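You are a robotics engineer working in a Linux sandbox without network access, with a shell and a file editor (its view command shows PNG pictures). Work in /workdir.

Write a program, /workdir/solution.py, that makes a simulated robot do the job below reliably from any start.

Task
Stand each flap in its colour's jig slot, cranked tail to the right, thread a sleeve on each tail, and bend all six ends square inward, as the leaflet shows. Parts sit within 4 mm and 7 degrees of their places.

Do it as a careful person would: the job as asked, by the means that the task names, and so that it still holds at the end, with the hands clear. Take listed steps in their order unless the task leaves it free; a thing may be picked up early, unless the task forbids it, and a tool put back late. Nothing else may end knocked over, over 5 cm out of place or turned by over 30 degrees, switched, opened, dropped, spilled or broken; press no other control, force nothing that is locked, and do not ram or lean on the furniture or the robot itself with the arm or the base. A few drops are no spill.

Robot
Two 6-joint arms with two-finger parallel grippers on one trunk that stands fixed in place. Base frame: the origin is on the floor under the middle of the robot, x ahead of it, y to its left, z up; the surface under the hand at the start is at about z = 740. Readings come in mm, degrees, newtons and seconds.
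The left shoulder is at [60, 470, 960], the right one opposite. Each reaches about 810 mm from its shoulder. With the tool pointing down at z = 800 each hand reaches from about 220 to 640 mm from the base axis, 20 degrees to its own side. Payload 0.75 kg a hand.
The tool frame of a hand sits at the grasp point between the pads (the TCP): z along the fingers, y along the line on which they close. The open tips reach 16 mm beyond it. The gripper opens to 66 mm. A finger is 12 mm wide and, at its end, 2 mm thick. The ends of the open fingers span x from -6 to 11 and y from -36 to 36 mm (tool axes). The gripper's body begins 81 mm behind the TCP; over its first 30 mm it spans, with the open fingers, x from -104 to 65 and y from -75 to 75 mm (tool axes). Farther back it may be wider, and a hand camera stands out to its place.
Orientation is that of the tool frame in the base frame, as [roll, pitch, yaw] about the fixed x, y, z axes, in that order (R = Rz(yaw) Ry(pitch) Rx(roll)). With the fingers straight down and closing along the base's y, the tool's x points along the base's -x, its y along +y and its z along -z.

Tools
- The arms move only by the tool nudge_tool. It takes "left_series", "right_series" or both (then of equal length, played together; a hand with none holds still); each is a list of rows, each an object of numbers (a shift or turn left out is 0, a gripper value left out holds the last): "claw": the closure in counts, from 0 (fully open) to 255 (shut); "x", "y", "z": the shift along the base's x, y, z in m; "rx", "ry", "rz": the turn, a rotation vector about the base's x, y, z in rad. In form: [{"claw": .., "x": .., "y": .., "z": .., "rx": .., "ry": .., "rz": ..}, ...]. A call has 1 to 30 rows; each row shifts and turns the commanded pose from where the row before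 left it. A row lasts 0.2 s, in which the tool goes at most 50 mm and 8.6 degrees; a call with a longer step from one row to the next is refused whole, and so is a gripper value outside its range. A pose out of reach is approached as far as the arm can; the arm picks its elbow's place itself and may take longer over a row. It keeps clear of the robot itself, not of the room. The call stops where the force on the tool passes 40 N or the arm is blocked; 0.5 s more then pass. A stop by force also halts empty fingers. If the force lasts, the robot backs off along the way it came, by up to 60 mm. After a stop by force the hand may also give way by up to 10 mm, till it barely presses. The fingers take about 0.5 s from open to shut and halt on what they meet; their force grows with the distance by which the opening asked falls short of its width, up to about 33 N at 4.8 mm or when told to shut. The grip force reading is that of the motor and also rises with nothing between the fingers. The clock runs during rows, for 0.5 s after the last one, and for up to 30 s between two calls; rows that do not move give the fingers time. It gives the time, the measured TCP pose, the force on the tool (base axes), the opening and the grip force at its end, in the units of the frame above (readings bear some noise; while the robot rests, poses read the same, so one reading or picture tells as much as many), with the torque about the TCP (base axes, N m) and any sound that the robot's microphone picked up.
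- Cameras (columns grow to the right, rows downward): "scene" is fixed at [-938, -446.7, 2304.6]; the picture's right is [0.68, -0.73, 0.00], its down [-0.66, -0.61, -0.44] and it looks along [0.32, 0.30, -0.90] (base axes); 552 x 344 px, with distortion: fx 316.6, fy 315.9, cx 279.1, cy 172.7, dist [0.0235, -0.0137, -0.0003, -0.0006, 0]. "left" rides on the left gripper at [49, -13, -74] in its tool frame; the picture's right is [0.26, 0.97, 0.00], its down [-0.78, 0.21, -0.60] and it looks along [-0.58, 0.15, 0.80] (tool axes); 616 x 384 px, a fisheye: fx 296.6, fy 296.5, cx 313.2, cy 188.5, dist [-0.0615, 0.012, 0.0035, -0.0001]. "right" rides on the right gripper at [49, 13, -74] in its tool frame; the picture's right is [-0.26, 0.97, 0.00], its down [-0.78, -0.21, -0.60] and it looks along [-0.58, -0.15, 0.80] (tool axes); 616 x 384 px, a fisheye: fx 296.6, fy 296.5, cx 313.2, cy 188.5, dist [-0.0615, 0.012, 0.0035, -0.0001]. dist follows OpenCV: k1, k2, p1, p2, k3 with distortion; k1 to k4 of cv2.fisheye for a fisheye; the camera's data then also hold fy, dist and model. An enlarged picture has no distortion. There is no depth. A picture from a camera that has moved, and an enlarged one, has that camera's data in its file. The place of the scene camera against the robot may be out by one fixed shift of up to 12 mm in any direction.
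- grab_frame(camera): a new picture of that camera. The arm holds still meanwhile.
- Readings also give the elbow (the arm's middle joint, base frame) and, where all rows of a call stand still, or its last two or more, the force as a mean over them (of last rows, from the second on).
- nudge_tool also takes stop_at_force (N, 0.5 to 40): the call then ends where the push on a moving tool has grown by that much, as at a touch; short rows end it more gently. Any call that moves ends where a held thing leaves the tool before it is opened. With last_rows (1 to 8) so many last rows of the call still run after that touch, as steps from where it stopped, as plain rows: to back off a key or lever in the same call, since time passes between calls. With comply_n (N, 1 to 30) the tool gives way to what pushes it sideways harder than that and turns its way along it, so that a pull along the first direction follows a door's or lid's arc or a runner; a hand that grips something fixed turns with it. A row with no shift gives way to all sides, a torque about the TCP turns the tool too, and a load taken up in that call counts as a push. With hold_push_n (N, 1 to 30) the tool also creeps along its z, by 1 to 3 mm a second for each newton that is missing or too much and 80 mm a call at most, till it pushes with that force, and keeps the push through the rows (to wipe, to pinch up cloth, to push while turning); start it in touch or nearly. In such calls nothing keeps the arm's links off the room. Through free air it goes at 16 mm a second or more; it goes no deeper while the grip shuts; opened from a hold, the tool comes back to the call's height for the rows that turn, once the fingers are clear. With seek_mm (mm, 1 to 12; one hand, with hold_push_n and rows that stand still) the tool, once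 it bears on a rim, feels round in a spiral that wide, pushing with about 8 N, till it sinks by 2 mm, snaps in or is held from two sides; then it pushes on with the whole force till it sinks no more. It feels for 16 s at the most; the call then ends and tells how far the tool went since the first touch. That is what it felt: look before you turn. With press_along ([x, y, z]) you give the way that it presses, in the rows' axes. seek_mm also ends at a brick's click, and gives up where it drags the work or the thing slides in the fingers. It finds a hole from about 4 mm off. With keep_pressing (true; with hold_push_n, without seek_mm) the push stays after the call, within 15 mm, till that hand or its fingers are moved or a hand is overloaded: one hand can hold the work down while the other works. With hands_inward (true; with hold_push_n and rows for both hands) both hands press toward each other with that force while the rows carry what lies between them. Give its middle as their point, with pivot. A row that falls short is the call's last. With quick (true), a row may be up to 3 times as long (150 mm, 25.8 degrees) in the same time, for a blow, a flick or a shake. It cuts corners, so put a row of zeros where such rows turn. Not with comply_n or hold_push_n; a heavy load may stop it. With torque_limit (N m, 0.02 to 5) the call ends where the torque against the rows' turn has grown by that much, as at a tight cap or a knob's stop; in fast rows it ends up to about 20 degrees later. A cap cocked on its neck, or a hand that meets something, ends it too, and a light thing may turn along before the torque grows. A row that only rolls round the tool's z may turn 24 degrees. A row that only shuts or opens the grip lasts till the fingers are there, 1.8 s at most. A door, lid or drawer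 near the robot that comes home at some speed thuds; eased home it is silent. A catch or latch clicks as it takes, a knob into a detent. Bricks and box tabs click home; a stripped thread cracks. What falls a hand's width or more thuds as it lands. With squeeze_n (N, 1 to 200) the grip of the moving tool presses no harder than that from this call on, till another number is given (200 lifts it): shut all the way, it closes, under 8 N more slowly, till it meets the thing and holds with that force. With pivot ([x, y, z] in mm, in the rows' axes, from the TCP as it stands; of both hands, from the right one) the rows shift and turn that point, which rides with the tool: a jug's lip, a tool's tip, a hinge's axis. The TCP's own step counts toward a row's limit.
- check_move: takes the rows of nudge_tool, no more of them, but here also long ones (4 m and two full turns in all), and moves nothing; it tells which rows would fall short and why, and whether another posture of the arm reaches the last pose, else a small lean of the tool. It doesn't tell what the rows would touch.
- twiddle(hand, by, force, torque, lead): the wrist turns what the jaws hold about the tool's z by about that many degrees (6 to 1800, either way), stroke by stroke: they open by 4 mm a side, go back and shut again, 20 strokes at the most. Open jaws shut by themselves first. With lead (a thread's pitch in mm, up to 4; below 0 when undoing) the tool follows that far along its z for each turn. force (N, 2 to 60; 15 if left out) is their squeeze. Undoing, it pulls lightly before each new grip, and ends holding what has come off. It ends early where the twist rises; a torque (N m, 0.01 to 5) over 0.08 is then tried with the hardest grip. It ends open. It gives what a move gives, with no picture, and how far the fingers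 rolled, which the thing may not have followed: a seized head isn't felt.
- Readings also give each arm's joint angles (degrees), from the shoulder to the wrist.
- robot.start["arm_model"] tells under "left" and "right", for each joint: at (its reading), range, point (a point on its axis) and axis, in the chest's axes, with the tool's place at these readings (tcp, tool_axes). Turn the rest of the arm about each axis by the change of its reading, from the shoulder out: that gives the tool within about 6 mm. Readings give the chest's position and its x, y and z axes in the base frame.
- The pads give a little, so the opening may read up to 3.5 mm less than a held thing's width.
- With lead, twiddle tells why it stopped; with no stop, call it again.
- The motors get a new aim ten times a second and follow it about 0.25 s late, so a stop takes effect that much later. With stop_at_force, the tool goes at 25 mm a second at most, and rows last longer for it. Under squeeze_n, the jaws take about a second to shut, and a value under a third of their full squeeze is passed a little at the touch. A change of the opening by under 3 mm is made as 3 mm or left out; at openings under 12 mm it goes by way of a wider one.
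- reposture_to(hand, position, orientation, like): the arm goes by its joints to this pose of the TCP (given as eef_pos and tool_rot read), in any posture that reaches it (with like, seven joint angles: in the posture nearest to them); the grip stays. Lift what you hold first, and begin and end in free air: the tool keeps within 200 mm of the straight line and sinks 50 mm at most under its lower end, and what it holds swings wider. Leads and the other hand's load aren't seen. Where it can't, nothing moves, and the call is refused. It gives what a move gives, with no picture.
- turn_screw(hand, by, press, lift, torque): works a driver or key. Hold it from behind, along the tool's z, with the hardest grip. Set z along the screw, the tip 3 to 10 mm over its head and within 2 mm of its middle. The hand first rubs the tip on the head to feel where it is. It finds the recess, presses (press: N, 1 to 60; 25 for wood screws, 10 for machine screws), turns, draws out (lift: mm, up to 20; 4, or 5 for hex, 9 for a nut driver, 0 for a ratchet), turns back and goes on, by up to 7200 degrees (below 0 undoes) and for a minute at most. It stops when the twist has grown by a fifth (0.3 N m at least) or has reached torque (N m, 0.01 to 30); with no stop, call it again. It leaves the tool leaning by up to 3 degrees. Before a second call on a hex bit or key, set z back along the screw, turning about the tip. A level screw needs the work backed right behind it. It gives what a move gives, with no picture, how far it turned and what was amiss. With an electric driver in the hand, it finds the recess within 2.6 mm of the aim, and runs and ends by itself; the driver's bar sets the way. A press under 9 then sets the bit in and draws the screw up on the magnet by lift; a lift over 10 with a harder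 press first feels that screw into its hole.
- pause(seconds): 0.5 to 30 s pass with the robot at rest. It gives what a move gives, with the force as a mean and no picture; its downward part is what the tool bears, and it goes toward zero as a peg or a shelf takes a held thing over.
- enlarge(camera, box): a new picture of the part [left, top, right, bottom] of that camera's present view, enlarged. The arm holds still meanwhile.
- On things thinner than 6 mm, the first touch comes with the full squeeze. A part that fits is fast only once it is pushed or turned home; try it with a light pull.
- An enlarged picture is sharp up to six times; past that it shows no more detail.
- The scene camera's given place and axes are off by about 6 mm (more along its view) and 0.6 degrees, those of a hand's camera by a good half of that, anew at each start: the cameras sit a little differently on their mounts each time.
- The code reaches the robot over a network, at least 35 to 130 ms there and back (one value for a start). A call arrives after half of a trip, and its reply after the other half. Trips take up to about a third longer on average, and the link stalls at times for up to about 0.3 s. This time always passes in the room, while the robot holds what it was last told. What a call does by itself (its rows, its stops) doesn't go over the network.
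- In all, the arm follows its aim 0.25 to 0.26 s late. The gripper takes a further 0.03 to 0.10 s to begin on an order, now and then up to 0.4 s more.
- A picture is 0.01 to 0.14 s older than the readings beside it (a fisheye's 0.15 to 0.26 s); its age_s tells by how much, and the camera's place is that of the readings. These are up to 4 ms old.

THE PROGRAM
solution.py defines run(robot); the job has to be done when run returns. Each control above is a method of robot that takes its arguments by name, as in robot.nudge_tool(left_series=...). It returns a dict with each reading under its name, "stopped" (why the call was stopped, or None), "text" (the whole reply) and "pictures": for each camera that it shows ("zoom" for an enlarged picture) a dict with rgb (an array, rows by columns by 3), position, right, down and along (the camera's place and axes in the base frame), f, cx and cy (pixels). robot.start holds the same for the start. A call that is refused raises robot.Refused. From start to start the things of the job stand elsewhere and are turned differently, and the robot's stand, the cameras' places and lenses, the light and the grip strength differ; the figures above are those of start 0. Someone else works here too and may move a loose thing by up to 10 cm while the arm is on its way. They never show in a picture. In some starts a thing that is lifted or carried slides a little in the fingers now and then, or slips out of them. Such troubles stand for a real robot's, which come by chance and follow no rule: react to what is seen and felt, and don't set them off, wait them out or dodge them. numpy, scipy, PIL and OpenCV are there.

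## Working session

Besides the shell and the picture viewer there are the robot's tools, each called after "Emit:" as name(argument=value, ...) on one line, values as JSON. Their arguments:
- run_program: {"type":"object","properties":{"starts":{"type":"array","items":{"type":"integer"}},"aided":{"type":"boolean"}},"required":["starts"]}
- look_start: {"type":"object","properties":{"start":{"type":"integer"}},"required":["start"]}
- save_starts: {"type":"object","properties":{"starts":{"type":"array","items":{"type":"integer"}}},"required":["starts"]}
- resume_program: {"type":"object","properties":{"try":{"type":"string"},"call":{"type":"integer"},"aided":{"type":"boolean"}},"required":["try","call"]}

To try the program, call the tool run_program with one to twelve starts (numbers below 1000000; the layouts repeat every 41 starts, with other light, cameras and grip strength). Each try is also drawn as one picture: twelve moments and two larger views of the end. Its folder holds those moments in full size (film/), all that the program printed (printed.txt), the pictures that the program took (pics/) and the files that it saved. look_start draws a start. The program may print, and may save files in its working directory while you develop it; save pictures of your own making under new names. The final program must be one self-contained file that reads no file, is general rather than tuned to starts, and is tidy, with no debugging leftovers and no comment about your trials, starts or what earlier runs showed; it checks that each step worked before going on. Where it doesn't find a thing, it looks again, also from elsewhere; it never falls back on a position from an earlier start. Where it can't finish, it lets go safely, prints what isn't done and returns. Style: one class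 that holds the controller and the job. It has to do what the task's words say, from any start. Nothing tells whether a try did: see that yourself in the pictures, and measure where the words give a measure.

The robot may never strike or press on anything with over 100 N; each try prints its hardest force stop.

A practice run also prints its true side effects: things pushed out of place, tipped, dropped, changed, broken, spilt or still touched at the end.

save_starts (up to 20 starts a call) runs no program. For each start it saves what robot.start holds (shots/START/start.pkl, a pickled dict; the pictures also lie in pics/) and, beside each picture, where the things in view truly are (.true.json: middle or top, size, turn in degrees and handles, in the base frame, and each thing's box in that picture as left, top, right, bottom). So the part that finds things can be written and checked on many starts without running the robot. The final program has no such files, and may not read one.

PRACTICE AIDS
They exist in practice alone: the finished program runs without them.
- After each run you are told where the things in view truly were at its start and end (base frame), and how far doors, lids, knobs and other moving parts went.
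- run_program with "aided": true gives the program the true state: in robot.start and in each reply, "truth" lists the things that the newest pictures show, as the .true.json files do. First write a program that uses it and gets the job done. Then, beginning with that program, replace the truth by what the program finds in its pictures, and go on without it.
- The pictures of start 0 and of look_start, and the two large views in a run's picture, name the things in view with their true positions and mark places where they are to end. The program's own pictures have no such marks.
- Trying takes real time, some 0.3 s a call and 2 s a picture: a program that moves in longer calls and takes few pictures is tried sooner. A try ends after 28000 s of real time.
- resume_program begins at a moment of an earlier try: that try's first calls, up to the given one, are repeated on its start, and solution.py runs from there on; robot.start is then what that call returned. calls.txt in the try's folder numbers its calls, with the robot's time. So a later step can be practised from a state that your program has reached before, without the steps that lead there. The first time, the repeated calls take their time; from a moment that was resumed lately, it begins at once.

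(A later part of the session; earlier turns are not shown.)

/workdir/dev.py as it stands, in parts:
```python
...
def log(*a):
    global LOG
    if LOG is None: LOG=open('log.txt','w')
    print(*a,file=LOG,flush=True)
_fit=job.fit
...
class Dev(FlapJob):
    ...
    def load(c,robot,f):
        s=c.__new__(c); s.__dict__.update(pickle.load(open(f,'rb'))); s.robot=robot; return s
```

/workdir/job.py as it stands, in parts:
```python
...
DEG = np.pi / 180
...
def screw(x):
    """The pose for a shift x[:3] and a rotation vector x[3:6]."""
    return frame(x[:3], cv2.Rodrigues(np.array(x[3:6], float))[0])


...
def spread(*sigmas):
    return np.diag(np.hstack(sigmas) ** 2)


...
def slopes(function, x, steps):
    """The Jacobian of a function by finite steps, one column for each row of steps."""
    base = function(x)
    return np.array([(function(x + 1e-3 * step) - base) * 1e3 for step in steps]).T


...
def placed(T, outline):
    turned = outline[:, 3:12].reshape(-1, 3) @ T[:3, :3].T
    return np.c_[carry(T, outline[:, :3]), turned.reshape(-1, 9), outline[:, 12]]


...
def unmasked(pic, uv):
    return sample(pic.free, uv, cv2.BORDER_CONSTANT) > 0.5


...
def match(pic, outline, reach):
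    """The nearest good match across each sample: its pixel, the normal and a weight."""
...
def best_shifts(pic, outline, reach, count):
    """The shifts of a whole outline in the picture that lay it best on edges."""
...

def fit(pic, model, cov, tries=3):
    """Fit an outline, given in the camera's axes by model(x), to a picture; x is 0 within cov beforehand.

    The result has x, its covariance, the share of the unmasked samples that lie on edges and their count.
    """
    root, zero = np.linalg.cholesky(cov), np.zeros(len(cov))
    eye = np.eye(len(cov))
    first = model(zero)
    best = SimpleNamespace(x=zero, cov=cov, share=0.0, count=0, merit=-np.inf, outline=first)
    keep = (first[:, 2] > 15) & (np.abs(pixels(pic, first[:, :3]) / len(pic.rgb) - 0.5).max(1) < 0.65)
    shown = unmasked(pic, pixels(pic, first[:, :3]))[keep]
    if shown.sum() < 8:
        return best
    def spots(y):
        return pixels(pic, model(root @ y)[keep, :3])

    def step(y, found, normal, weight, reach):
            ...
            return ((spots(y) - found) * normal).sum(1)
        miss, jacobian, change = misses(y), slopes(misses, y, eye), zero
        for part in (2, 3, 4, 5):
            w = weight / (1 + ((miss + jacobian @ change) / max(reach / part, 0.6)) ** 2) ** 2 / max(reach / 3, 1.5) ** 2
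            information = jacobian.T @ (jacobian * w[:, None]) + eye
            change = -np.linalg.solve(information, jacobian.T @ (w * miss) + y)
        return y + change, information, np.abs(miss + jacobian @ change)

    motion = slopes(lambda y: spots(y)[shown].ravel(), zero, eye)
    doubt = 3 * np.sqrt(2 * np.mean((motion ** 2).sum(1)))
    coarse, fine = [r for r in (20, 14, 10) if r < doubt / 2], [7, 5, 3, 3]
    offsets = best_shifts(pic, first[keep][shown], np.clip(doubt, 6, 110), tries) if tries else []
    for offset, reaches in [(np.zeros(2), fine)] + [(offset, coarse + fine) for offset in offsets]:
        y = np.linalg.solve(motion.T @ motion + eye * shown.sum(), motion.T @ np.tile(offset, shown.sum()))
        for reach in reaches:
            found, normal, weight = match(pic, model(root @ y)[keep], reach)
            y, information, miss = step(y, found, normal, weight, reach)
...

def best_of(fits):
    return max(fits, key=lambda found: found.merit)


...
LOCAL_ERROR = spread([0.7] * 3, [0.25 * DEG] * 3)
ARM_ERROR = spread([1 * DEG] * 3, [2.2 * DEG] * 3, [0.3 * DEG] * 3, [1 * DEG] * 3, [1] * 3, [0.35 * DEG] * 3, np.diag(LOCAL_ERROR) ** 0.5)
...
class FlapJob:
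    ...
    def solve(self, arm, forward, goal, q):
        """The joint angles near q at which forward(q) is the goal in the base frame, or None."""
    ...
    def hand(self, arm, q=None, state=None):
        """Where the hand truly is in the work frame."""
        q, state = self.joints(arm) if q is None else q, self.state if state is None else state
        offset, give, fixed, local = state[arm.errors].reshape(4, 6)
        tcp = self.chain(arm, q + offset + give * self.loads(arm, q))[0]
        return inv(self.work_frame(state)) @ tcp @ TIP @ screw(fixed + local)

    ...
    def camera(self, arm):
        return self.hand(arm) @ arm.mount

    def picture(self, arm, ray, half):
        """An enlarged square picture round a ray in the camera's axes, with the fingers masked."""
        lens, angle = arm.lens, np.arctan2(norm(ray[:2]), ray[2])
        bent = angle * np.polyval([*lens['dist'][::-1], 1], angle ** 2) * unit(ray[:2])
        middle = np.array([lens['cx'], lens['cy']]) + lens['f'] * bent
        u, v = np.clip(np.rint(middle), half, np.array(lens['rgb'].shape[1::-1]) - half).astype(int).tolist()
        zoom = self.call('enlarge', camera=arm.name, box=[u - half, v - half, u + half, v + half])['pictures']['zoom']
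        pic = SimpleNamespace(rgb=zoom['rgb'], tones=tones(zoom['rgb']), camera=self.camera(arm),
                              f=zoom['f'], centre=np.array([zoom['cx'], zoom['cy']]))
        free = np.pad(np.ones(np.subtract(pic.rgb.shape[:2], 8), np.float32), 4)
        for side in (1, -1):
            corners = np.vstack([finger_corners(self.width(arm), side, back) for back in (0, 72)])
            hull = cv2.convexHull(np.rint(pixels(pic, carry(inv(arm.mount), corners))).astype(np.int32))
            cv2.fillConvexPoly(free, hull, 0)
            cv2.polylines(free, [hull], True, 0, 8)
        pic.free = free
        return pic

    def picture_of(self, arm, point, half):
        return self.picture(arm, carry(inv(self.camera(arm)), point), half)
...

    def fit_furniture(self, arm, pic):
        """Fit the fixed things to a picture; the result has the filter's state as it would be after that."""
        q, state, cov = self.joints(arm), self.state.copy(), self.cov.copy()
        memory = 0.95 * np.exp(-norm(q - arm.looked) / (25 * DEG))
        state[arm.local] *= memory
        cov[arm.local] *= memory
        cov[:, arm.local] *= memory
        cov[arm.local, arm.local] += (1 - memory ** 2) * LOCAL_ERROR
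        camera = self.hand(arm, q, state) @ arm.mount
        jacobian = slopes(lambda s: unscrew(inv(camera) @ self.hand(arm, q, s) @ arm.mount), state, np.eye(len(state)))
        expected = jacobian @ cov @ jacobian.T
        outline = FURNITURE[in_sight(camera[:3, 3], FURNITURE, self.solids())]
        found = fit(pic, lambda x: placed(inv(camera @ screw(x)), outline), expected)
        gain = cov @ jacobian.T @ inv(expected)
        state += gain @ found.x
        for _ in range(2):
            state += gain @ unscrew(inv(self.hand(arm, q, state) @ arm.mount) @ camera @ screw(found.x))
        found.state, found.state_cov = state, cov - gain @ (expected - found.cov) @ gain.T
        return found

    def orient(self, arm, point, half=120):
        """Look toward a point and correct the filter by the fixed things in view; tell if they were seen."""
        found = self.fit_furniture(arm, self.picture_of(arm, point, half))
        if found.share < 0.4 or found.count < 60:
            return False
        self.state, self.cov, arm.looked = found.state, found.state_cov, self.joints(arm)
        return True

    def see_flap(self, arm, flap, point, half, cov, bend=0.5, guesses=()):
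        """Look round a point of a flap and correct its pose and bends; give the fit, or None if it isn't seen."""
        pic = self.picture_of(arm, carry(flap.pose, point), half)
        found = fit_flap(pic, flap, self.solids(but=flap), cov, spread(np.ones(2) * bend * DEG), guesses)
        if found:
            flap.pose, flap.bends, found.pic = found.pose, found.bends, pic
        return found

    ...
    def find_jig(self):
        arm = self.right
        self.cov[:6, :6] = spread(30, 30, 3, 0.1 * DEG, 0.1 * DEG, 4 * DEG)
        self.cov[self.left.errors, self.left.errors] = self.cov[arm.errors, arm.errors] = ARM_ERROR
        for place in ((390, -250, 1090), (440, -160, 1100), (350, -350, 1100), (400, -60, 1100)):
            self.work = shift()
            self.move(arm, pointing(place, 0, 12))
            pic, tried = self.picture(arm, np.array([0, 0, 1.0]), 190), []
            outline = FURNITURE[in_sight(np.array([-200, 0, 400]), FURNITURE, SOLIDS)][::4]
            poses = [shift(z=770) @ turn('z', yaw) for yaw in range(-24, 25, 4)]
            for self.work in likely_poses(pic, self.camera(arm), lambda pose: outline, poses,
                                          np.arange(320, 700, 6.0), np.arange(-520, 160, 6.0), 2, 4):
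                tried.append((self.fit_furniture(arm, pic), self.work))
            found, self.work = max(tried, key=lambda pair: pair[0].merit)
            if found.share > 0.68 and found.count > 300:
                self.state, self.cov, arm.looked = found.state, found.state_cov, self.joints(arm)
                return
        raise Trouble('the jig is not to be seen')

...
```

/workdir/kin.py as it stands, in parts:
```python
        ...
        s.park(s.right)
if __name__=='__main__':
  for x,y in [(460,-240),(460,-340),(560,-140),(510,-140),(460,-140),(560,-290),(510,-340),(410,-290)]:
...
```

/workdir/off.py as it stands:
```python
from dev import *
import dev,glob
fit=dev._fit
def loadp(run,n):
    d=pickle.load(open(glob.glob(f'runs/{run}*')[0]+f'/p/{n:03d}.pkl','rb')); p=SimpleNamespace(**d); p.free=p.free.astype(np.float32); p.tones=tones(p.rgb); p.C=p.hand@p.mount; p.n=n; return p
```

View /workdir/v.png

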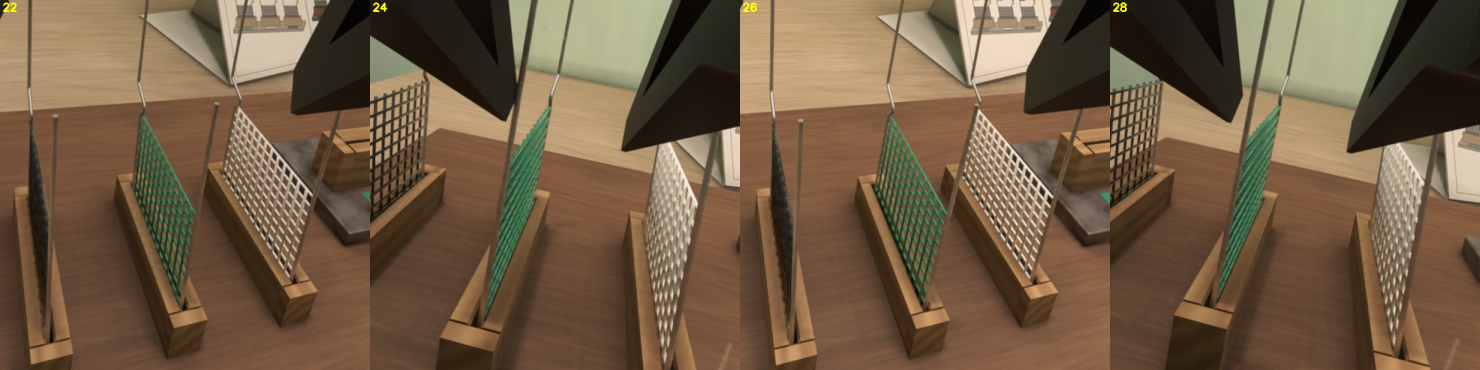

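```bash
cd /workdir && cat > st2.py <<'EOF'
import sys,glob,re,numpy as np,collections
np.set_printoptions(precision=2,suppress=True,linewidth=220)
D=collections.defaultdict(list)
for f in sorted(sum([glob.glob(f'runs/{p}*/log.txt') for p in sys.argv[1:]],[])):
    if '025_start47' in f: continue
    last='';best={}
    for l in open(f):
        if l.startswith('move'): last=' '.join(l.split()[3:5])
        m=re.match(r'  fit p(\d+) (\S+) share (\S+) n (\d+) chi (\d+)',l)
        if m and 'see_flap' not in l:
            k=(last+' '+m.group(2),m.group(1)); v=(float(m.group(3)),int(m.group(4)),int(m.group(5)))
            best[k]=max(best.get(k,v),v)
        m=re.match(r'  FLAP p(\d+) (\S+) (None|share (\S+) merit (\S+) n (\d+))',l)
        if m: best[('FLAP '+m.group(2),m.group(1))]=(float(m.group(4) or 0),int(m.group(6) or 0),0)
    for (k,p),v in best.items(): D[k].append(v+(f.split('/')[1][9:]+'p'+p,))
for k,v in sorted(D.items()):
    a=np.array([x[:3] for x in v]); print(f'{k:55s} N{len(v):4d} share',np.percentile(a[:,0],[0,2,10,50]),'n',np.percentile(a[:,1],[0,5,50]).astype(int),'chi',np.percentile(a[:,2],[50,95,100]).astype(int),[x[3] for x in sorted(v)[:2]])
EOF
python st2.py 025; python st.py 025; grep -B8 -m1 TROUBLE runs/025_start49/log.txt | cut -c1-200;  grep -E "^move.*bend_end" runs/025_start48/log.txt | tail -8| cut -c1-150; python -c "
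import pickle;d=pickle.load(open('shots/0/start.pkl','rb'));print(d['arm_model']['right']['range'])"
```

```text
FLAP bend_end                                           N 156 share [0.72 0.73 0.78 0.82] n [ 75  87 119] chi [0 0 0] ['56p147', '57p159']
FLAP flap_colour                                        N  33 share [0.66 0.7  0.76 0.83] n [153 154 163] chi [0 0 0] ['54p18', '56p16']
FLAP hand_over                                          N  99 share [0.65 0.67 0.75 0.82] n [195 197 217] chi [0 0 0] ['57p23', '57p62']
FLAP inspect_flap                                       N  33 share [0.7  0.71 0.75 0.8 ] n [167 167 167] chi [0 0 0] ['53p75', '54p75']
FLAP pick_flap                                          N  66 share [0.74 0.75 0.8  0.86] n [160 165 166] chi [0 0 0] ['56p20', '56p39']
FLAP see_held_flap                                      N 105 share [0.   0.05 0.68 0.81] n [ 0 32 64] chi [0 0 0] ['57p82', '57p84']
FLAP see_tail                                           N 132 share [0.59 0.61 0.64 0.75] n [ 54  69 111] chi [0 0 0] ['56p128', '55p103']
FLAP watch_held_flap                                    N 105 share [0.67 0.68 0.71 0.78] n [166 167 197] chi [0 0 0] ['56p54', '54p73']
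left face_slot fit_furniture<orient                     N  66 share [0.69 0.7  0.76 0.83] n [204 213 611] chi [ 2 14 32] ['56p27', '54p27']
left park calibrate_mount<prepare                       N  22 share [0.56 0.68 0.91 0.97] n [117 117 131] chi [ 2 12 24] ['57p1', '57p0']
left pick_flap fit_furniture<orient                     N  66 share [0.65 0.74 0.8  0.89] n [203 213 573] chi [ 1 17 39] ['54p19', '56p40']
left tour fit_furniture<orient                          N  55 share [0.5  0.59 0.72 0.88] n [602 633 913] chi [ 2 35 79] ['54p11', '54p13']
right bend_end fit_furniture<orient                     N  90 share [0.41 0.44 0.63 0.78] n [230 295 478] chi [1 4 5] ['48p140', '53p140']
right dip fit_furniture<orient                          N  69 share [0.72 0.76 0.79 0.85] n [ 57  80 287] chi [ 1  9 29] ['58p127', '48p127']
right dip fit_sleeve<see_held_sleeve                    N  33 share [0.6  0.63 0.66 0.69] n [142 142 146] chi [0 0 0] ['51p110', '51p129']
right find_jig fit_furniture<find_jig                   N  11 share [0.84 0.85 0.87 0.89] n [1326 1328 1378] chi [5 7 8] ['56p4', '57p4']
right find_sleeve fit_furniture<orient                  N  33 share [0.82 0.83 0.88 0.89] n [318 320 403] chi [1 3 5] ['56p114', '56p95']
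right find_sleeve fit_sleeve<find_sleeve                N  33 share [0.63 0.64 0.66 0.7 ] n [163 163 163] chi [ 0 19 20] ['55p115', '57p127']
right insert_flap fit_furniture<orient                  N  69 share [0.68 0.7  0.76 0.84] n [228 248 494] chi [1 3 4] ['60p26', '56p26']
right label_colours fit_furniture<orient                N  11 share [0.88 0.89 0.92 0.92] n [1094 1097 1130] chi [1 1 2] ['56p9', '55p9']
right park calibrate_mount<prepare                      N  22 share [0.68 0.79 0.94 0.97] n [112 114 131] chi [ 1 10 26] ['51p2', '51p3']
right pick_sleeve fit_furniture<orient                  N  66 share [0.6  0.63 0.68 0.79] n [149 160 248] chi [1 3 5] ['56p118', '60p124']
right pick_sleeve fit_sleeve<see_held_sleeve            N  33 share [0.66 0.67 0.68 0.7 ] n [142 142 145] chi [0 0 1] ['51p120', '51p101']
right pick_sleeve fit_sleeve<see_sleeve                 N  66 share [0.74 0.75 0.78 0.83] n [149 151 154] chi [0 3 4] ['56p117', '56p100']
right thread_sleeve fit_furniture<orient                N  99 share [0.73 0.82 0.84 0.89] n [ 60  62 202] chi [1 3 6] ['49p130', '51p105']
right thread_sleeve fit_sleeve<see_held_sleeve          N  66 share [0.62 0.63 0.66 0.71] n [142 142 146] chi [0 0 0] ['51p104', '51p107']
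right thread_sleeve fit_sleeve<see_sleeve               N  33 share [0.6  0.61 0.63 0.68] n [163 163 163] chi [0 1 2] ['56p132', '56p113']
right tour fit_furniture<orient                         N  44 share [0.81 0.84 0.87 0.91] n [703 720 876] chi [1 4 6] ['56p7', '56p8']
025_start47 ho n0 max  [] dips 0 bends 0 stops 0
025_start48 ho n21 max [2.4 1.9 1. ] watch n9 max [1.1 0.9 1.5 0.9] [[-27, -270], [-28, -328], [-28, -388]] dips 6 bends 6 stops 0
025_start49 ho n21 max [7.  1.6 1.8] watch n9 max [0.7 0.6 1.6 1. ] [[-30, -269], [-29, -329], [-27, -389]] dips 6 bends 6 stops 0
025_start50 ho n21 max [2.3 1.9 0.8] watch n9 max [1.5 0.7 1.3 0.4] [[-29, -268], [-28, -327], [-30, -387]] dips 6 bends 7 stops 0
025_start51 ho n21 max [4.3 1.5 1.1] watch n9 max [5.2 0.6 5.5 4.8] [[-29, -270], [-29, -330], [-29, -390]] dips 6 bends 7 stops 0
025_start53 ho n21 max [3.7 1.3 1.1] watch n9 max [1.2 1.  0.6 0.6] [[-29, -270], [-30, -327], [-30, -390]] dips 6 bends 6 stops 0
025_start54 ho n21 max [5.4 6.3 3.3] watch n9 max [0.4 0.9 1.1 0.9] [[-31, -270], [-28, -330], [-29, -389]] dips 6 bends 7 stops 0
025_start55 ho n21 max [6.6 3.7 4.4] watch n9 max [1.  0.8 1.4 0.8] [[-29, -268], [-30, -330], [-29, -390]] dips 6 bends 6 stops 0
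025_start56 ho n21 max [3.8 1.4 0.7] watch n9 max [1.2 0.9 1.8 0.8] [[-30, -269], [-29, -330], [-30, -388]] dips 6 bends 6 stops 0
025_start57 ho n54 max [15.  12.2  8. ] watch n13 max [7.4 1.  5.7 9.8] [[-29, -269], [-29, -327], [-29, -387]] dips 8 bends 6 stops 0
025_start58 ho n21 max [2.7 1.5 1. ] watch n9 max [3.7 0.8 1.9 3. ] [[-30, -269], [-28, -330], [-29, -390]] dips 6 bends 6 stops 0
025_start60 ho n21 max [2.4 1.8 0.8] watch n11 max [7.8 1.2 3.5 7.4] [[-30, -269], [-28, -329], [-29, -390]] dips 7 bends 6 stops 0
  fit p149 fit_furniture<orient share 0.92 n 405 chi 2 x [-0.24  1.03 -0.26  0.12 -0.01 -0.24] sd [0.44 0.47 0.33 0.11 0.13 0.12] 0.0s
  fit p150 see_flap<bend_end share 0.86 n 153 chi 3 x [ 0.04 -0.68  0.08  2.98 -0.09  0.04 -0.05  1.43] sd [0.36 1.04 0.19 0.52 0.19 0.52 0.55 0.65] 0.1s
  fit p150 see_flap<bend_end share 0.54 n 147 chi 0 x [ 0.14  0.3   0.03  0.2  -0.09 -0.04  0.    0.46] sd [0.47 1.3  0.35 0.64 0.24 0.63 1.   2.29] 0.0s
  fit p150 see_flap<bend_end share 0.39 n 160 chi 0 x [ 0.17  0.28  0.57  0.09 -0.09 -0.12 -0.   -0.02] sd [0.41 1.2  0.5  0.68 0.26 0.84 1.   3.74] 0.0s
  FLAP p150 bend_end share 0.86 merit 0.85 n 153 moved [ 0.  -0.7  0.1  3.  -0.1  0. ] bends [90.4 91.4]
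STATE [-0.4  0.5 -0.1  2.6 -0.1 -0.2] [90.7 90.9] [-0.7 -1.4  0.4 -3.1 -0.   0. ] [90.2 90.7] [ 0.2 -1.2  0.1 -0.  -0.1  0. ] [90.4 91.4]
CHECKPOINT bent12 call 376
grip c377 right 50 -> 49.6 0.0 [1.0, 0.5, 2.1]
TROUBLE c377 p151 bend_end>move: a place is out of reach of the right arm
move c361 t523 right bend_end at [-54.6 -80.  126. ] err [-0.4  1.8 -1.1] q [ 50.  29. 147.  63. -90.  -2.] dq [ 0.13  0.15  0.02 -0.32  0.07 -0.01] F
move c364 t527 right bend_end at [  0.4 -91.5 128.8] err [-1.  -1.1 -1.8] q [ 39.  30. 141.  53. -85.  -6.] dq [-0.13  0.13  0.36 -0.31 -0.05  0.09] F
move c366 t534 right bend_end at [   2.9 -110.1  111.4] err [ 1.5 -2.1  4.2] q [ 30.  29. 146.  37. -82.  93.] dq [ 0.04 -0.3  -0.25  0.89 -0.36 -0.54
move c368 t537 right bend_end at [ -22.9 -110.3  110.5] err [-0.5 -0.9 -1.3] q [ 34.  28. 150.  41. -84.  94.] dq [0.12 0.02 0.05 0.41 0.27 0.1 ] F [-
move c370 t540 right bend_end at [ -53.6 -108.3  114.1] err [0.3 0.9 0.6] q [ 39.  27. 156.  44. -87.  93.] dq [ 0.04 -0.14 -0.08 -0.07  0.12 -0.16] F
move c375 t551 right bend_end at [-53.1  99.6 125.9] err [ 1.  -0.7 -0.6] q [  66.   37.  117.   74.  -82. -111.] dq [-0.19 -0.17  0.17 -0.12  0.44 -0
move c379 t555 right bend_end at [-44.8 -28.9 128.5] err [-0.3  0.4 -1.9] q [  53.   25.  142.   61.  -79. -100.] dq [ 0.02  0.01  0.05 -0.08  0.46  0
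move c383 t559 right bend_end at [ -54.3 -146.4  123.5] err [ 0.3  1.4 -1.8] q [ 41.  31. 152.  60. -94. -86.] dq [ 0.12  0.1  -0.1  -0.12  0.38 -0.12
[[-175.0, 175.0], [-104.0, 70.0], [0.0, 0.0], [2.0, 178.0], [-175.0, 175.0], [-105.0, 126.0], [-175.0, 175.0]]
```

```bash
cd /workdir && cat > rp.py <<'EOF'
from off import *
import job
job.fit=dev._fit
class RP(FlapJob):
    def joints(s,arm): return s.p.q
    def picture_of(s,*a): s.p.camera=s.camera(getattr(s,s.p.arm)); return s.p
def replay(run,upto):
    j=RP.__new__(RP); j.__dict__.update(pickle.load(open(glob.glob(f'runs/{run}*/cp_prep.pkl')[0],'rb')))
    j.state=np.zeros(54); j.cov=np.zeros((54,54)); j.cov[:6,:6]=spread(30,30,3,.1*DEG,.1*DEG,4*DEG)
    for a in(j.left,j.right): j.cov[a.errors,a.errors]=ARM_ERROR; a.looked=np.zeros(6)
    for n in range(4,upto):
        if n==10: continue
        j.p=loadp(run,n); j.orient(getattr(j,j.p.arm),0)
    j.p=loadp(run,upto); return j
if __name__=='__main__':
  for run in sys.argv[1:]:
    j=replay(run,11); out=[]
    for tries in(3,8,20):
        job.fit=lambda p,m,c,t=0:dev._fit(p,m,c,tries)
        t=time.time(); r=j.fit_furniture(j.left,j.p); out.append(f'{r.share:.2f} {(r.x*[1,1,1,57,57,57]).round(1)} {time.time()-t:.1f}s')
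    job.fit=dev._fit
    print(run,*out)
EOF
python rp.py 025_start47 025_start54 025_start55 025_start56; grep "p11 " runs/02[35]*/log.txt | cut -c6-130
```

```text
025_start47 0.44 [-0.2 19.2 -8.  -0.8 -1.3  1.4] 0.3s 0.45 [22.9  7.2  3.3 -0.4  1.3  3.3] 0.7s 0.46 [20.6 12.   1.4 -0.1  1.   2.8] 1.5s
025_start54 0.51 [10.5 11.1 10.9  0.3 -0.9  3.2] 0.3s 0.51 [10.5 11.1 10.9  0.3 -0.9  3.2] 0.6s 0.51 [10.5 11.1 10.9  0.3 -0.9  3.2] 1.3s
025_start55 0.91 [ 4.7 -4.2 -7.6  0.8  2.4 -0.9] 0.3s 0.91 [ 4.7 -4.2 -7.6  0.8  2.4 -0.9] 0.7s 0.91 [ 4.7 -4.2 -7.6  0.8  2.4 -0.9] 1.5s
025_start56 0.77 [ -5.4  -4.3 -11.2  -0.9   0.4  -1.7] 0.3s 0.77 [ -5.4  -4.3 -11.2  -0.9   0.4  -1.7] 0.6s 0.77 [ -5.4  -4.3 -11.2  -0.9   0.4  -1.7] 1.4s
023_start34/log.txt:  fit p11 fit_furniture<orient share 0.92 n 796 chi 2 x [ 3.34  4.36 10.8  -0.26 -0.8   1.98] sd [0.8  0.
023_start42/log.txt:  fit p11 fit_furniture<orient share 0.86 n 886 chi 2 x [ -4.28  -5.58 -10.9    0.18  -0.05  -2.11] sd [0
023_start43/log.txt:  fit p11 fit_furniture<orient share 0.90 n 750 chi 2 x [ 0.69 -1.82 -2.15  2.35  1.5  -2.73] sd [0.95 1.
023_start44/log.txt:  fit p11 fit_furniture<orient share 0.91 n 790 chi 0 x [ 2.55  0.31  2.06 -0.75 -0.28  1.  ] sd [0.92 1.
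023_start45/log.txt:  fit p11 fit_furniture<orient share 0.79 n 864 chi 7 x [-11.42  -7.13  -5.44  -2.54  -1.9    2.61] sd [1
023_start46/log.txt:  fit p11 fit_furniture<orient share 0.79 n 1027 chi 8 x [-8.24 -2.35 -2.78 -3.41  0.48  2.27] sd [0.93 1
023_start59/log.txt:  fit p11 fit_furniture<orient share 0.90 n 955 chi 2 x [-0.73  0.73  6.16 -1.25 -0.79  2.45] sd [0.81 0.
023_start76/log.txt:  fit p11 fit_furniture<orient share 0.90 n 932 chi 3 x [ 3.22  0.87  2.26  1.78  1.63 -3.3 ] sd [0.86 1.
025_start47/log.txt:  fit p11 fit_furniture<orient share 0.44 n 1195 chi 5 x [-0.29 19.38 -7.95 -0.83 -1.3   1.36] sd [1.18 2
025_start48/log.txt:  fit p11 fit_furniture<orient share 0.89 n 1064 chi 8 x [ 8.84 11.51 26.16  0.97 -0.23  2.5 ] sd [0.62 0
025_start49/log.txt:  fit p11 fit_furniture<orient share 0.68 n 1231 chi 5 x [ 9.92 16.46 13.62 -0.49 -0.22  0.47] sd [0.83 1
025_start50/log.txt:  fit p11 fit_furniture<orient share 0.67 n 913 chi 4 x [ 4.42 10.52 -0.07  0.02  0.63 -2.82] sd [1.69 1.
025_start51/log.txt:  fit p11 fit_furniture<orient share 0.90 n 921 chi 9 x [-4.54 -6.46 -8.53 -3.81 -0.58  2.95] sd [0.83 1.
025_start53/log.txt:  fit p11 fit_furniture<orient share 0.77 n 822 chi 3 x [ -5.23  -7.88 -11.43   0.74   2.04  -3.64] sd [1
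025_start54/log.txt:  fit p11 fit_furniture<orient share 0.50 n 773 chi 4 x [10.22 11.86 11.1   0.36 -0.88  3.3 ] sd [2.05 2.
025_start55/log.txt:  fit p11 fit_furniture<orient share 0.91 n 893 chi 2 x [ 4.67 -4.21 -7.63  0.76  2.42 -0.88] sd [0.92 1.
025_start56/log.txt:  fit p11 fit_furniture<orient share 0.77 n 1198 chi 1 x [ -5.36  -4.34 -11.17  -0.93   0.38  -1.74] sd [
025_start57/log.txt:  fit p11 fit_furniture<orient share 0.91 n 1130 chi 2 x [-5.04  5.63 -4.39  0.13  0.71 -3.85] sd [0.59 0
025_start58/log.txt:  fit p11 fit_furniture<orient share 0.90 n 742 chi 7 x [ 3.38 -1.47  1.23 -0.48  0.9   5.69] sd [0.92 1.
025_start60/log.txt:  fit p11 fit_furniture<orient share 0.87 n 881 chi 8 x [-8.1  -7.13 -8.98 -2.17  1.91  1.02] sd [0.92 1.
```

```bash
cd /workdir && python - <<'EOF'
import cv2,numpy as np
fs=['runs/025_start48/o/140_0.jpg','runs/025_start53/o/140_0.jpg','runs/025_start57/o/082_0.jpg']
cv2.imwrite('v.png',np.hstack([cv2.imread(f) for f in fs]))
EOF
grep -E "FLAP|WATCH|DIP|^move|^grip" runs/025_start57/log.txt | awk '/FLAP p6[2-9]|FLAP p[78][0-9]/{f=1} f' | cut -c1-140 | head -64
```

```text
  FLAP p62 hand_over share 0.66 merit 0.57 n 217 moved [-0.6  1.9  0.  -0.7 -0.   0.2] bends [-0.1 -0.2]
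move c157 t230 right hand_over at [-57.2 220.6 221.6] err [-0.7 -1.3 -1.7] q [ 40.  20.  88.  53.  46. -77.] dq [-0.17 -0.02  0.39  0.46  0.
  FLAP p63 hand_over share 0.70 merit 0.65 n 202 moved [-1.2 -0.1 -1.5 -0.1 -0.5  0.3] bends [-0.1 -0.2]
grip c159 right 0 -> 0.7 32.7 [-1.0, -0.3, 1.0]
grip c160 left 40 -> 39.6 0.0 [0.3, -1.3, -0.3]
move c161 t239 left hand_over at [-132.2  573.3  281.6] err [0.2 0.8 1.1] q [ 30. -15. 107.  -6.  81.  28.] dq [-0.13 -0.03 -0.19 -0.02  0.2
move c162 t243 right insert_flap at [ -67.8 -159.7  222. ] err [ 2.2 -1.2  0.2] q [ -15.    1.  112.   48.   84. -117.] dq [-0.15  0.37 -0.4
move c163 t246 right insert_flap at [   0.6 -158.9  115.8] err [ 0.6 -0.5 -1.1] q [ -13.   22.  105.   51.   72. -127.] dq [-0.12  0.18  0.0
grip c165 left 66 -> 65.6 0.1 [-1.0, 0.5, -0.2]
move c166 t252 left face_slot at [-147.    69.2  230.7] err [-0.8  0.7  0.6] q [ 73.  42.  50. -27.  45.  31.] dq [ 0.05 -0.09 -0.07  0.2   
  FLAP p66 watch_held_flap share 0.85 merit 0.82 n 227 moved [ 4.6  0.8 -1.3  0.4 -3.   0. ] bends [ 0.  -0.2]
WATCH [ 4.6  0.8 -1.3  0.4 -3.   0. ] in slot [ 3.6  1.8 63.2  0.6 -2.9  0.1]
  FLAP p68 see_held_flap share 0.85 merit 0.85 n 68 moved [-0.1 -0.2  0.1 -0.   0.   0.1] bends [ 0.  -0.2]
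move c171 t254 right insert_flap at [   1.5 -155.7   90. ] err [1.4 0.9 0.3] q [ -13.   26.  106.   54.   71. -132.] dq [ 0.17  0.05 -0.22  
  FLAP p70 see_held_flap share 0.84 merit 0.84 n 68 moved [-0.   0.   0.   0.   0.  -0.1] bends [ 0.  -0.2]
move c174 t256 right take_aim at [   2.7 -156.6   89.5] err [-0.1  0.2  0.4] q [ -13.   26.  106.   54.   71. -132.] dq [ 0.01 -0.05  0.03  
move c175 t258 right dip at [  -0.3 -155.8   75.9] err [ 1.6 -0.2  2.6] q [ -13.   29.  106.   54.   71. -132.] dq [-0.02 -0.34 -0.06  0.16 
DIP from [ 2.99 -0.41  8.08] aimed [-0.14  0.28  0.28] after [0.8  0.33 0.32] depth -5.27
  FLAP p72 see_held_flap share 0.79 merit 0.78 n 41 moved [ 0.   0.4  0.   0.2  0.  -0.2] bends [ 0.  -0.2]
  FLAP p73 watch_held_flap share 0.78 merit 0.76 n 200 moved [-1.5  0.5 -0.4  0.7  0.1  0.1] bends [ 0.  -0.1]
WATCH [-1.5  0.5 -0.4  0.7  0.1  0.1] in slot [-2.2 -0.8 23.7 -0.7  0.2 -0.5]
move c179 t260 right insert_flap at [   0.2 -160.9   54.1] err [ 0.1 -4.4  2.4] q [ -14.   31.  107.   56.   69. -136.] dq [-0.77 -0.25  0.1
  FLAP p74 watch_held_flap share 0.72 merit 0.68 n 173 moved [-7.4 -1.   5.7 -1.   9.8  0.8] bends [-0.  -0.1]
WATCH [-7.4 -1.   5.7 -1.   9.8  0.8] in slot [-3.3 -0.6  8.4 -1.  10.2  0.2]
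move c181 t263 right insert_flap at [  -0.  -155.7   88.4] err [-0.1  0.6 -0.7] q [  -9.   23.  106.   46.   66. -124.] dq [ 0.13  0.07 -0.0
  FLAP p76 see_held_flap share 0.75 merit 0.75 n 63 moved [-0.  -0.4 -0.  -0.2  0.  -0. ] bends [-0.  -0.1]
move c184 t265 right take_aim at [   2.8 -156.3   87.1] err [ 0.3  0.1 -0.1] q [  -9.   23.  106.   46.   65. -124.] dq [ 0.03  0.05 -0.08 -
move c185 t267 right dip at [   0.3 -156.    73.5] err [ 1.6 -0.2  0.8] q [  -9.   25.  106.   46.   65. -124.] dq [-0.03 -0.08 -0.06  0.17 
DIP from [ 2.85 -0.32  6.28] aimed [0.37 0.06 0.04] after [ 1.92 -0.11 -0.1 ] depth -7.14
  FLAP p78 see_held_flap share 0.82 merit 0.82 n 33 moved [ 0.   0.3  0.   0.2 -0.  -0.1] bends [-0.  -0.1]
  FLAP p79 watch_held_flap share 0.75 merit 0.73 n 197 moved [-1.8  0.5  0.1  0.5  0.6  0.1] bends [-0. -0.]
WATCH [-1.8  0.5  0.1  0.5  0.6  0.1] in slot [-2.7 -0.9 22.7 -0.9  0.6 -0.4]
move c189 t269 right insert_flap at [   1.4 -158.7   57.9] err [ 1.3 -2.4  6.7] q [ -10.   27.  107.   48.   63. -128.] dq [-0.7  -0.44 -0.3
  FLAP p80 watch_held_flap share 0.73 merit 0.70 n 180 moved [-6.6 -0.9  3.4 -0.3  6.2  1.3] bends [0.1 0. ]
WATCH [-6.6 -0.9  3.4 -0.3  6.2  1.3] in slot [-4.9  0.6 10.6 -0.3  7.1  0.8]
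move c191 t272 right insert_flap at [  -1.  -158.2   88.9] err [-1.2 -0.2 -0.2] q [  -7.   21.  106.   40.   63. -118.] dq [ 0.02 -0.17  0.2
  FLAP p82 see_held_flap None
move c194 t274 right take_aim at [   2.1 -159.    88. ] err [-0.2 -0.9 -0.5] q [  -7.   21.  106.   40.   62. -118.] dq [-0.03  0.03 -0.04 -
move c195 t275 right take_aim at [   2.2 -159.    88.1] err [-0.2 -0.9 -0.4] q [  -7.   21.  106.   40.   62. -118.] dq [ 0.   -0.01 -0.01 -
move c196 t276 right take_aim at [   2.3 -158.9   88.2] err [-0.1 -0.8 -0.5] q [  -7.   21.  106.   40.   62. -118.] dq [ 0.01 -0.   -0.02 -
move c197 t278 right take_aim at [   2.4 -158.9   88.2] err [ 0.  -0.8 -0.5] q [  -7.   21.  106.   40.   62. -118.] dq [-0.   -0.02  0.03 -
move c198 t279 right take_aim at [   2.4 -157.8   89.1] err [-0.   0.3  0.4] q [  -7.   21.  106.   41.   62. -118.] dq [ 0.02 -0.03 -0.02  
move c199 t281 right dip at [  -0.2 -156.9   72.4] err [ 2.   0.4 -0.3] q [  -7.   23.  106.   41.   62. -118.] dq [ 0.02  0.09 -0.06  0.35 
DIP from [3.13 0.   8.47] aimed [-0.09  0.36  0.23] after [2.54 0.82 0.51] depth -8.11
  FLAP p84 see_held_flap None
  FLAP p85 watch_held_flap share 0.70 merit 0.67 n 195 moved [ 4.1  0.2 -2.2  0.5 -4.8  0.3] bends [0.1 0. ]
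WATCH [ 4.1  0.2 -2.2  0.5 -4.8  0.3] in slot [ 3.  -1.2 19.1 -0.9 -4.6 -0.5]
move c203 t285 right insert_flap at [  -0.2 -158.1   52.6] err [-0.3 -0.1  1.4] q [  -9.   27.  107.   47.   61. -127.] dq [-0.05 -0.2   0.0
  FLAP p86 watch_held_flap share 0.74 merit 0.72 n 169 moved [ 0.2 -0.3 -0.2  0.1 -0.1  0.4] bends [0.1 0.1]
WATCH [ 0.2 -0.3 -0.2  0.1 -0.1  0.4] in slot [ 0.3 -0.6  1.2 -0.  -0.   0.3]
grip c205 right 30 -> 29.7 0.0 [-2.4, 0.6, 0.0]
move c206 t289 right insert_flap at [   2.  -200.5  108.3] err [1.4 2.1 1.6] q [ -15.   22.  103.   42.   71. -123.] dq [ 0.35 -0.13 -0.22  
  FLAP p87 inspect_flap share 0.80 merit 0.77 n 167 moved [ 0.3  0.1  0.7 -0.4 -0.4  0.1] bends [0.4 0.1]
move c208 t294 left park at [-132.7  571.2  280.9] err [ 0.1 -1.6  0.8] q [ 31. -15. 107.  -7.  81.  28.] dq [ 0.2   0.05 -0.19  0.08 -0.01 
grip c209 right 66 -> 65.6 0.0 [0.7, 1.2, -0.1]
move c210 t300 right find_sleeve at [-103.  -362.3  172. ] err [-2.3  2.1 -2.5] q [-31.  -9. 122.  14.  58. -52.] dq [ 0.05 -0.04  0.51  0.1
grip c213 right 30 -> 29.7 0.1 [-1.2, 0.5, -1.3]
move c214 t306 right pick_sleeve at [ -53.  -317.5   99. ] err [-0.3  1.1 -2. ] q [ -32.   11.  117.   37.   59. -116.] dq [-0.02  0.33  0.1
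move c217 t308 right pick_sleeve at [ -35.2 -282.6   29.6] err [ 0.8 -0.4 -1.5] q [ -25.   20.  121.   45.   46. -121.] dq [ 0.01  0.3  -0.1
move c220 t311 right pick_sleeve at [ -29.3 -269.     3. ] err [-0.7 -0.1 -2. ] q [ -23.   24.  121.   48.   42. -123.] dq [ 0.04  0.21  0.1
grip c221 right 0 -> 7.9 33.4 [0.1, 0.4, -0.9]
move c222 t314 right pick_sleeve at [ -28.2 -269.4   41.5] err [ 0.7 -0.5 -1.8] q [ -23.   18.  120.   44.   47. -117.] dq [-0.03  0.36 -0.1
move c224 t318 right thread_sleeve at [-17.3  65.1 242.6] err [-1.   2.2 -0.5] q [36.  5. 94.  4. 52. -2.] dq [ 0.37  0.29 -0.38 -0.27  0.38
  FLAP p96 see_tail share 0.79 merit 0.77 n 153 moved [ 0.9  0.3 -0.  -0.3 -0.   0.1] bends [-0.1 -0.4]
```

View /workdir/v.png

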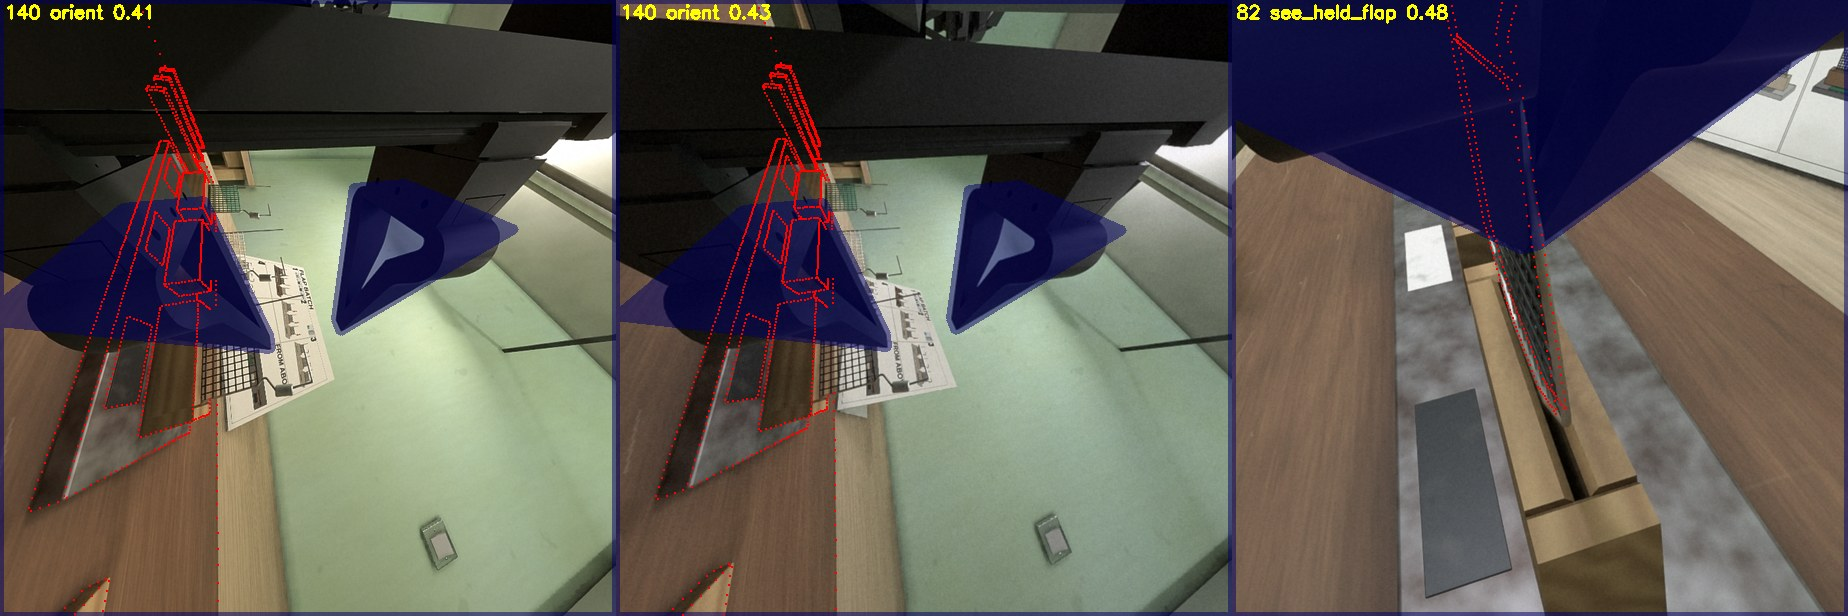

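```bash
cd /workdir && python - <<'EOF'
from off import *
p=loadp('025_start48',140)
for u,v in [(200,153),(330,152),(600,135),(20,160),(400,165),(520,140)]:
    r=p.mount[:3,:3]@np.r_[(np.array([615-u,615-v])-p.centre)/p.f,1]; print(u,v,r/norm(r), np.degrees(np.arctan2(r[2],-r[0])))
print(p.mount[:3,3])
import re
for f in sorted(glob.glob('runs/025*/log.txt')):
    L=[l for l in open(f) if l.startswith(('WATCH','DIP','STATE')) or 'inspect_flap share' in l and 'FLAP' in l]
    out=[]
    for a,l in zip(['']+L,L):
        if l.startswith('WATCH'):
            s,i=[np.array(x.split(),float) for x in re.findall(r'\[(.*?)\]',l)]
            out.append(('|' if i[2]>50 else 'd' if a.startswith('DIP') else 's')+f'{s[0]:.1f}/{i[0]:.1f}'+(f'^{i[2]:.0f}' if i[2]<18 and not a.startswith('DIP') else ''))
    print(f[14:16],*out)
EOF
```

```text
200 153 [-0.97  0.21  0.1 ] 5.8244021248286995
330 152 [-0.93 -0.36  0.11] 6.627139398666178
600 135 [-0.38 -0.92  0.03] 5.223092714508954
20 160 [-0.77  0.63  0.08] 5.80837005948809
400 165 [-0.76 -0.64  0.14] 10.29713680649737
520 140 [-0.51 -0.86  0.05] 5.738102122532616
[ 44.64  10.42 -92.21]
47
48 |-0.7/0.7 d-0.5/0.1 s-0.9/-0.7^-0 |-0.3/-0.1 d-1.1/-0.8 s-1.0/-0.7^1 |0.5/0.5 d0.0/-0.5 s-0.1/0.1^0
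49 |0.2/2.4 d-0.0/0.8 s0.1/-0.2^0 |-0.3/0.1 d-0.7/0.4 s-0.4/-0.9^1 |0.4/0.1 d-0.1/-1.2 s0.1/-0.8^1
50 |-0.5/2.6 d-1.5/0.3 s-1.5/-1.7^0 |-0.6/-1.6 d-0.9/-0.0 s-1.0/0.1^1 |0.2/3.2 d-0.2/-1.1 s-1.0/-0.2^1
51 |-0.3/1.4 d-0.1/1.9 s-0.6/-0.3^0 |0.4/-1.1 d0.1/0.8 s0.0/-0.2^2 |5.2/4.2 d-2.3/-2.5 s-0.1/-0.0^-1
53 |0.4/2.4 d0.2/1.1 s-0.1/-0.8^-0 |1.0/1.4 d-0.5/0.6 s-0.1/-0.6^0 |0.9/0.8 d-1.2/-1.7 s-0.5/-0.8^0
54 |0.3/2.3 d-0.3/1.4 s0.0/0.3^0 |-0.2/0.6 d-0.1/1.1 s0.2/-0.3^0 |0.2/1.1 d-0.4/-0.7 s-0.4/-0.3^1
55 |0.7/0.8 d-0.4/0.4 s-0.1/0.3^1 |0.6/-0.4 d0.1/0.9 s0.3/0.2^-0 |0.6/0.4 d-0.7/-1.5 s-1.0/-0.7^0
56 |0.6/-0.6 d-0.7/0.6 s-0.4/-0.6^1 |0.1/0.9 d-0.8/0.4 s-0.4/-0.6^-1 |1.2/1.0 d0.4/0.2 s-0.3/-0.0^0
57 |1.4/2.3 d-0.5/0.5 s-0.3/-0.3^0 |1.0/2.4 d-0.9/-0.2 s-1.3/-0.4^0 |4.6/3.6 d-1.5/-2.2 s-7.4/-3.3^8 d-1.8/-2.7 s-6.6/-4.9^11 d4.1/3.0 s0.2/0.3^1
58 |-3.7/-3.0 d0.2/0.6 s-0.5/-1.8^2 |-0.1/-0.4 d-0.7/0.8 s-0.6/-0.5^-0 |1.4/2.0 d-1.6/-1.6 s-1.8/-1.9^1
60 |0.3/1.4 d-0.1/0.3 s0.0/-0.1^1 |0.2/-1.1 d0.5/1.3 s-0.2/-0.0^0 |0.1/0.1 d-1.5/-2.2 s-7.8/-4.7^5 d1.3/0.8 s0.7/-0.6^2
```

```bash
cd /workdir && cat > ed.py <<'EOF'
class Ed:
    def __init__(s,f='job.py'): s.f=f; s.s=open(f).read()
    def rep(s,a,b,n=1):
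        assert s.s.count(a)==n,(s.s.count(a),a)
        s.s=s.s.replace(a,b)
    def between(s,a,b,new):
        i=s.s.index(a); j=s.s.index(b,i); s.s=s.s[:i]+new+s.s[j:]
    def save(s): open(s.f,'w').write(s.s)
EOF
python - <<'EOF'
from ed import Ed
e=Ed()
e.rep('''def fit(pic, model, cov, tries=3):
    """Fit an outline, given in the camera's axes by model(x), to a picture; x is 0 within cov beforehand.

    The result has x, its covariance, the share of the unmasked samples that lie on edges and their count.
    """''','''def fit(pic, model, cov, tries=3, draws=0):
    """Fit an outline, given in the camera's axes by model(x), to a picture; x is 0 within cov beforehand.

    It begins at 0 and at so many tries of a shift in the picture; while the fit is poor, also from so many draws of x.
    The result has x, its covariance, the share of the unmasked samples that lie on edges and their count.
    """''')
e.between("    motion = slopes(lambda y: spots(y)[shown].ravel(), zero, eye)","def best_of(",'''    def refined(y, reaches):
        for reach in reaches:
            found, normal, weight = match(pic, model(root @ y)[keep], reach)
            y, information, miss = step(y, found, normal, weight, reach)
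        count = unmasked(pic, spots(y)).sum()
        share = (weight * (miss < 1.5)).sum() / max(count, 0.7 * shown.sum())
        return SimpleNamespace(x=root @ y, cov=root @ inv(information) @ root.T, share=share, count=count,
                               merit=share - 0.003 * y @ y, outline=model(root @ y)[keep])

    motion = slopes(lambda y: spots(y)[shown].ravel(), zero, eye)
    doubt = 3 * np.sqrt(2 * np.mean((motion ** 2).sum(1)))
    coarse, fine = [r for r in (20, 14, 10) if r < doubt / 2], [7, 5, 3, 3]
    best = refined(zero, fine)
    for start in [zero, *np.random.default_rng(0).normal(size=(draws, len(cov)))][:tries and None]:
        for offset in best_shifts(pic, model(root @ start)[keep][shown], np.clip(doubt, 6, 110), tries):
            y = start + np.linalg.solve(motion.T @ motion + eye * shown.sum(), motion.T @ np.tile(offset, shown.sum()))
            best = best_of([best, refined(y, coarse + fine)])
        if best.share > 0.8 or best.share > 0.6 and doubt < 30:
            break
    return best


''')
e.rep("    for start in [zero, *np.random.default_rng(0).normal(size=(draws, len(cov)))][:tries and None]:\n","    for start in [zero, *np.random.default_rng(0).normal(size=(draws, len(cov)))] if tries else []:\n")
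e.rep("""            cv2.polylines(free, [hull], True, 0, 8)
        pic.free = free
""","""            cv2.polylines(free, [hull], True, 0, 8)
        v, u = np.indices(free.shape) - pic.centre[::-1, None, None]
        body = np.array([0.14, 0, 1]) @ arm.mount[:3, :3]
        pic.free = free * (body[0] * u + body[1] * v + body[2] * pic.f > 0)
""")
e.rep("with the fingers masked.","with the gripper masked.")
e.between("    def fit_furniture(self","        camera = self.hand(arm, q, state) @ arm.mount",'''    def fit_furniture(self, arm, pic, draws=0, doubt=0.0):
        """Fit the fixed things to a picture; the result has the filter's state as it would be after that.

        With doubt, that part of what the filter has learnt about the arm is taken back first.
        """
        q, state, cov = self.joints(arm), self.state.copy(), self.cov.copy()
        memory = 0.95 * np.exp(-norm(q - arm.looked) / (25 * DEG))
        state[arm.local] *= memory
        cov[arm.local] *= memory
        cov[:, arm.local] *= memory
        cov[arm.local, arm.local] += (1 - memory ** 2) * LOCAL_ERROR
        cov[arm.errors, arm.errors] += doubt * ARM_ERROR
''')
e.rep("placed(inv(camera @ screw(x)), outline), expected)","placed(inv(camera @ screw(x)), outline), expected, draws=draws)")
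e.between("    def orient(self","    def see_flap(self",'''    def orient(self, arm, point, half=120):
        """Look toward a point and correct the filter by the fixed things in view; tell if they were seen."""
        pic = self.picture_of(arm, point, half)
        for doubt, share, count in ((0, 0.58, 60), (0.3, 0.7, 150)):
            found = self.fit_furniture(arm, pic, 30, doubt)
            if found.share > share and found.count >= count:
                self.state, self.cov, arm.looked = found.state, found.state_cov, self.joints(arm)
                return True
        return False

''')
e.rep("tried.append((self.fit_furniture(arm, pic), self.work))\n            found, self.work = max(tried, key=lambda pair: pair[0].merit)\n","tried.append((self.fit_furniture(arm, pic), self.work))\n            self.work = max(tried, key=lambda pair: pair[0].merit)[1]\n            found = self.fit_furniture(arm, pic, 30)\n")
e.save()
EOF
cat > rp2.py <<'EOF'
from rp import *
import rp
# first looks of the left arm, also with the arm's errors made worse
rng=np.random.default_rng(1)
for run in sys.argv[1:]:
    j=replay(run,11); out=[]; s0=j.state.copy()
    for k in range(4):
        j.state=s0.copy()
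        if k: j.state[j.left.errors]+=.8*np.sqrt(np.diag(ARM_ERROR))*rng.normal(size=24)
        t=time.time(); r=j.fit_furniture(j.left,j.p,30); out.append(f'{r.share:.2f} {time.time()-t:.1f}s')
        if not k: out.append(str((r.x*[1,1,1,57,57,57]).round(1)))
    print(run,*out)
EOF
python rp2.py 025_start47 025_start54 025_start49 025_start50 025_start53 025_start56 023_start45 023_start46
```

```text
025_start47 0.86 2.3s [-6.3  8.  25.3 -0.9 -0.4  2.5] 0.86 2.9s 0.87 1.9s 0.86 2.8s
025_start54 0.90 0.4s [ 5.3  8.9 25.6  0.4 -1.   4.5] 0.90 0.5s 0.90 0.5s 0.89 2.7s
025_start49 0.91 2.6s [ 0.1  9.7 25.3 -1.1 -0.3  0.9] 0.91 3.3s 0.91 2.5s 0.71 8.5s
025_start50 0.93 0.8s [ 0.3  5.7  6.  -0.6 -0.2 -3.1] 0.93 0.3s 0.93 3.5s 0.93 0.3s
025_start53 0.78 7.8s [ -5.6  -6.7 -11.3   0.9   2.1  -3.6] 0.78 7.1s 0.77 7.1s 0.78 8.3s
025_start56 0.77 7.8s [ -5.4  -4.3 -11.2  -0.9   0.4  -1.7] 0.81 0.3s 0.80 5.5s 0.78 7.5s
023_start45 0.79 8.9s [-11.4  -7.1  -5.4  -2.5  -1.9   2.6] 0.79 8.3s 0.83 0.7s 0.80 0.9s
023_start46 0.79 8.1s [-8.2 -2.1 -2.7 -3.3  0.5  2.2] 0.78 7.0s 0.77 7.7s 0.79 8.4s
```

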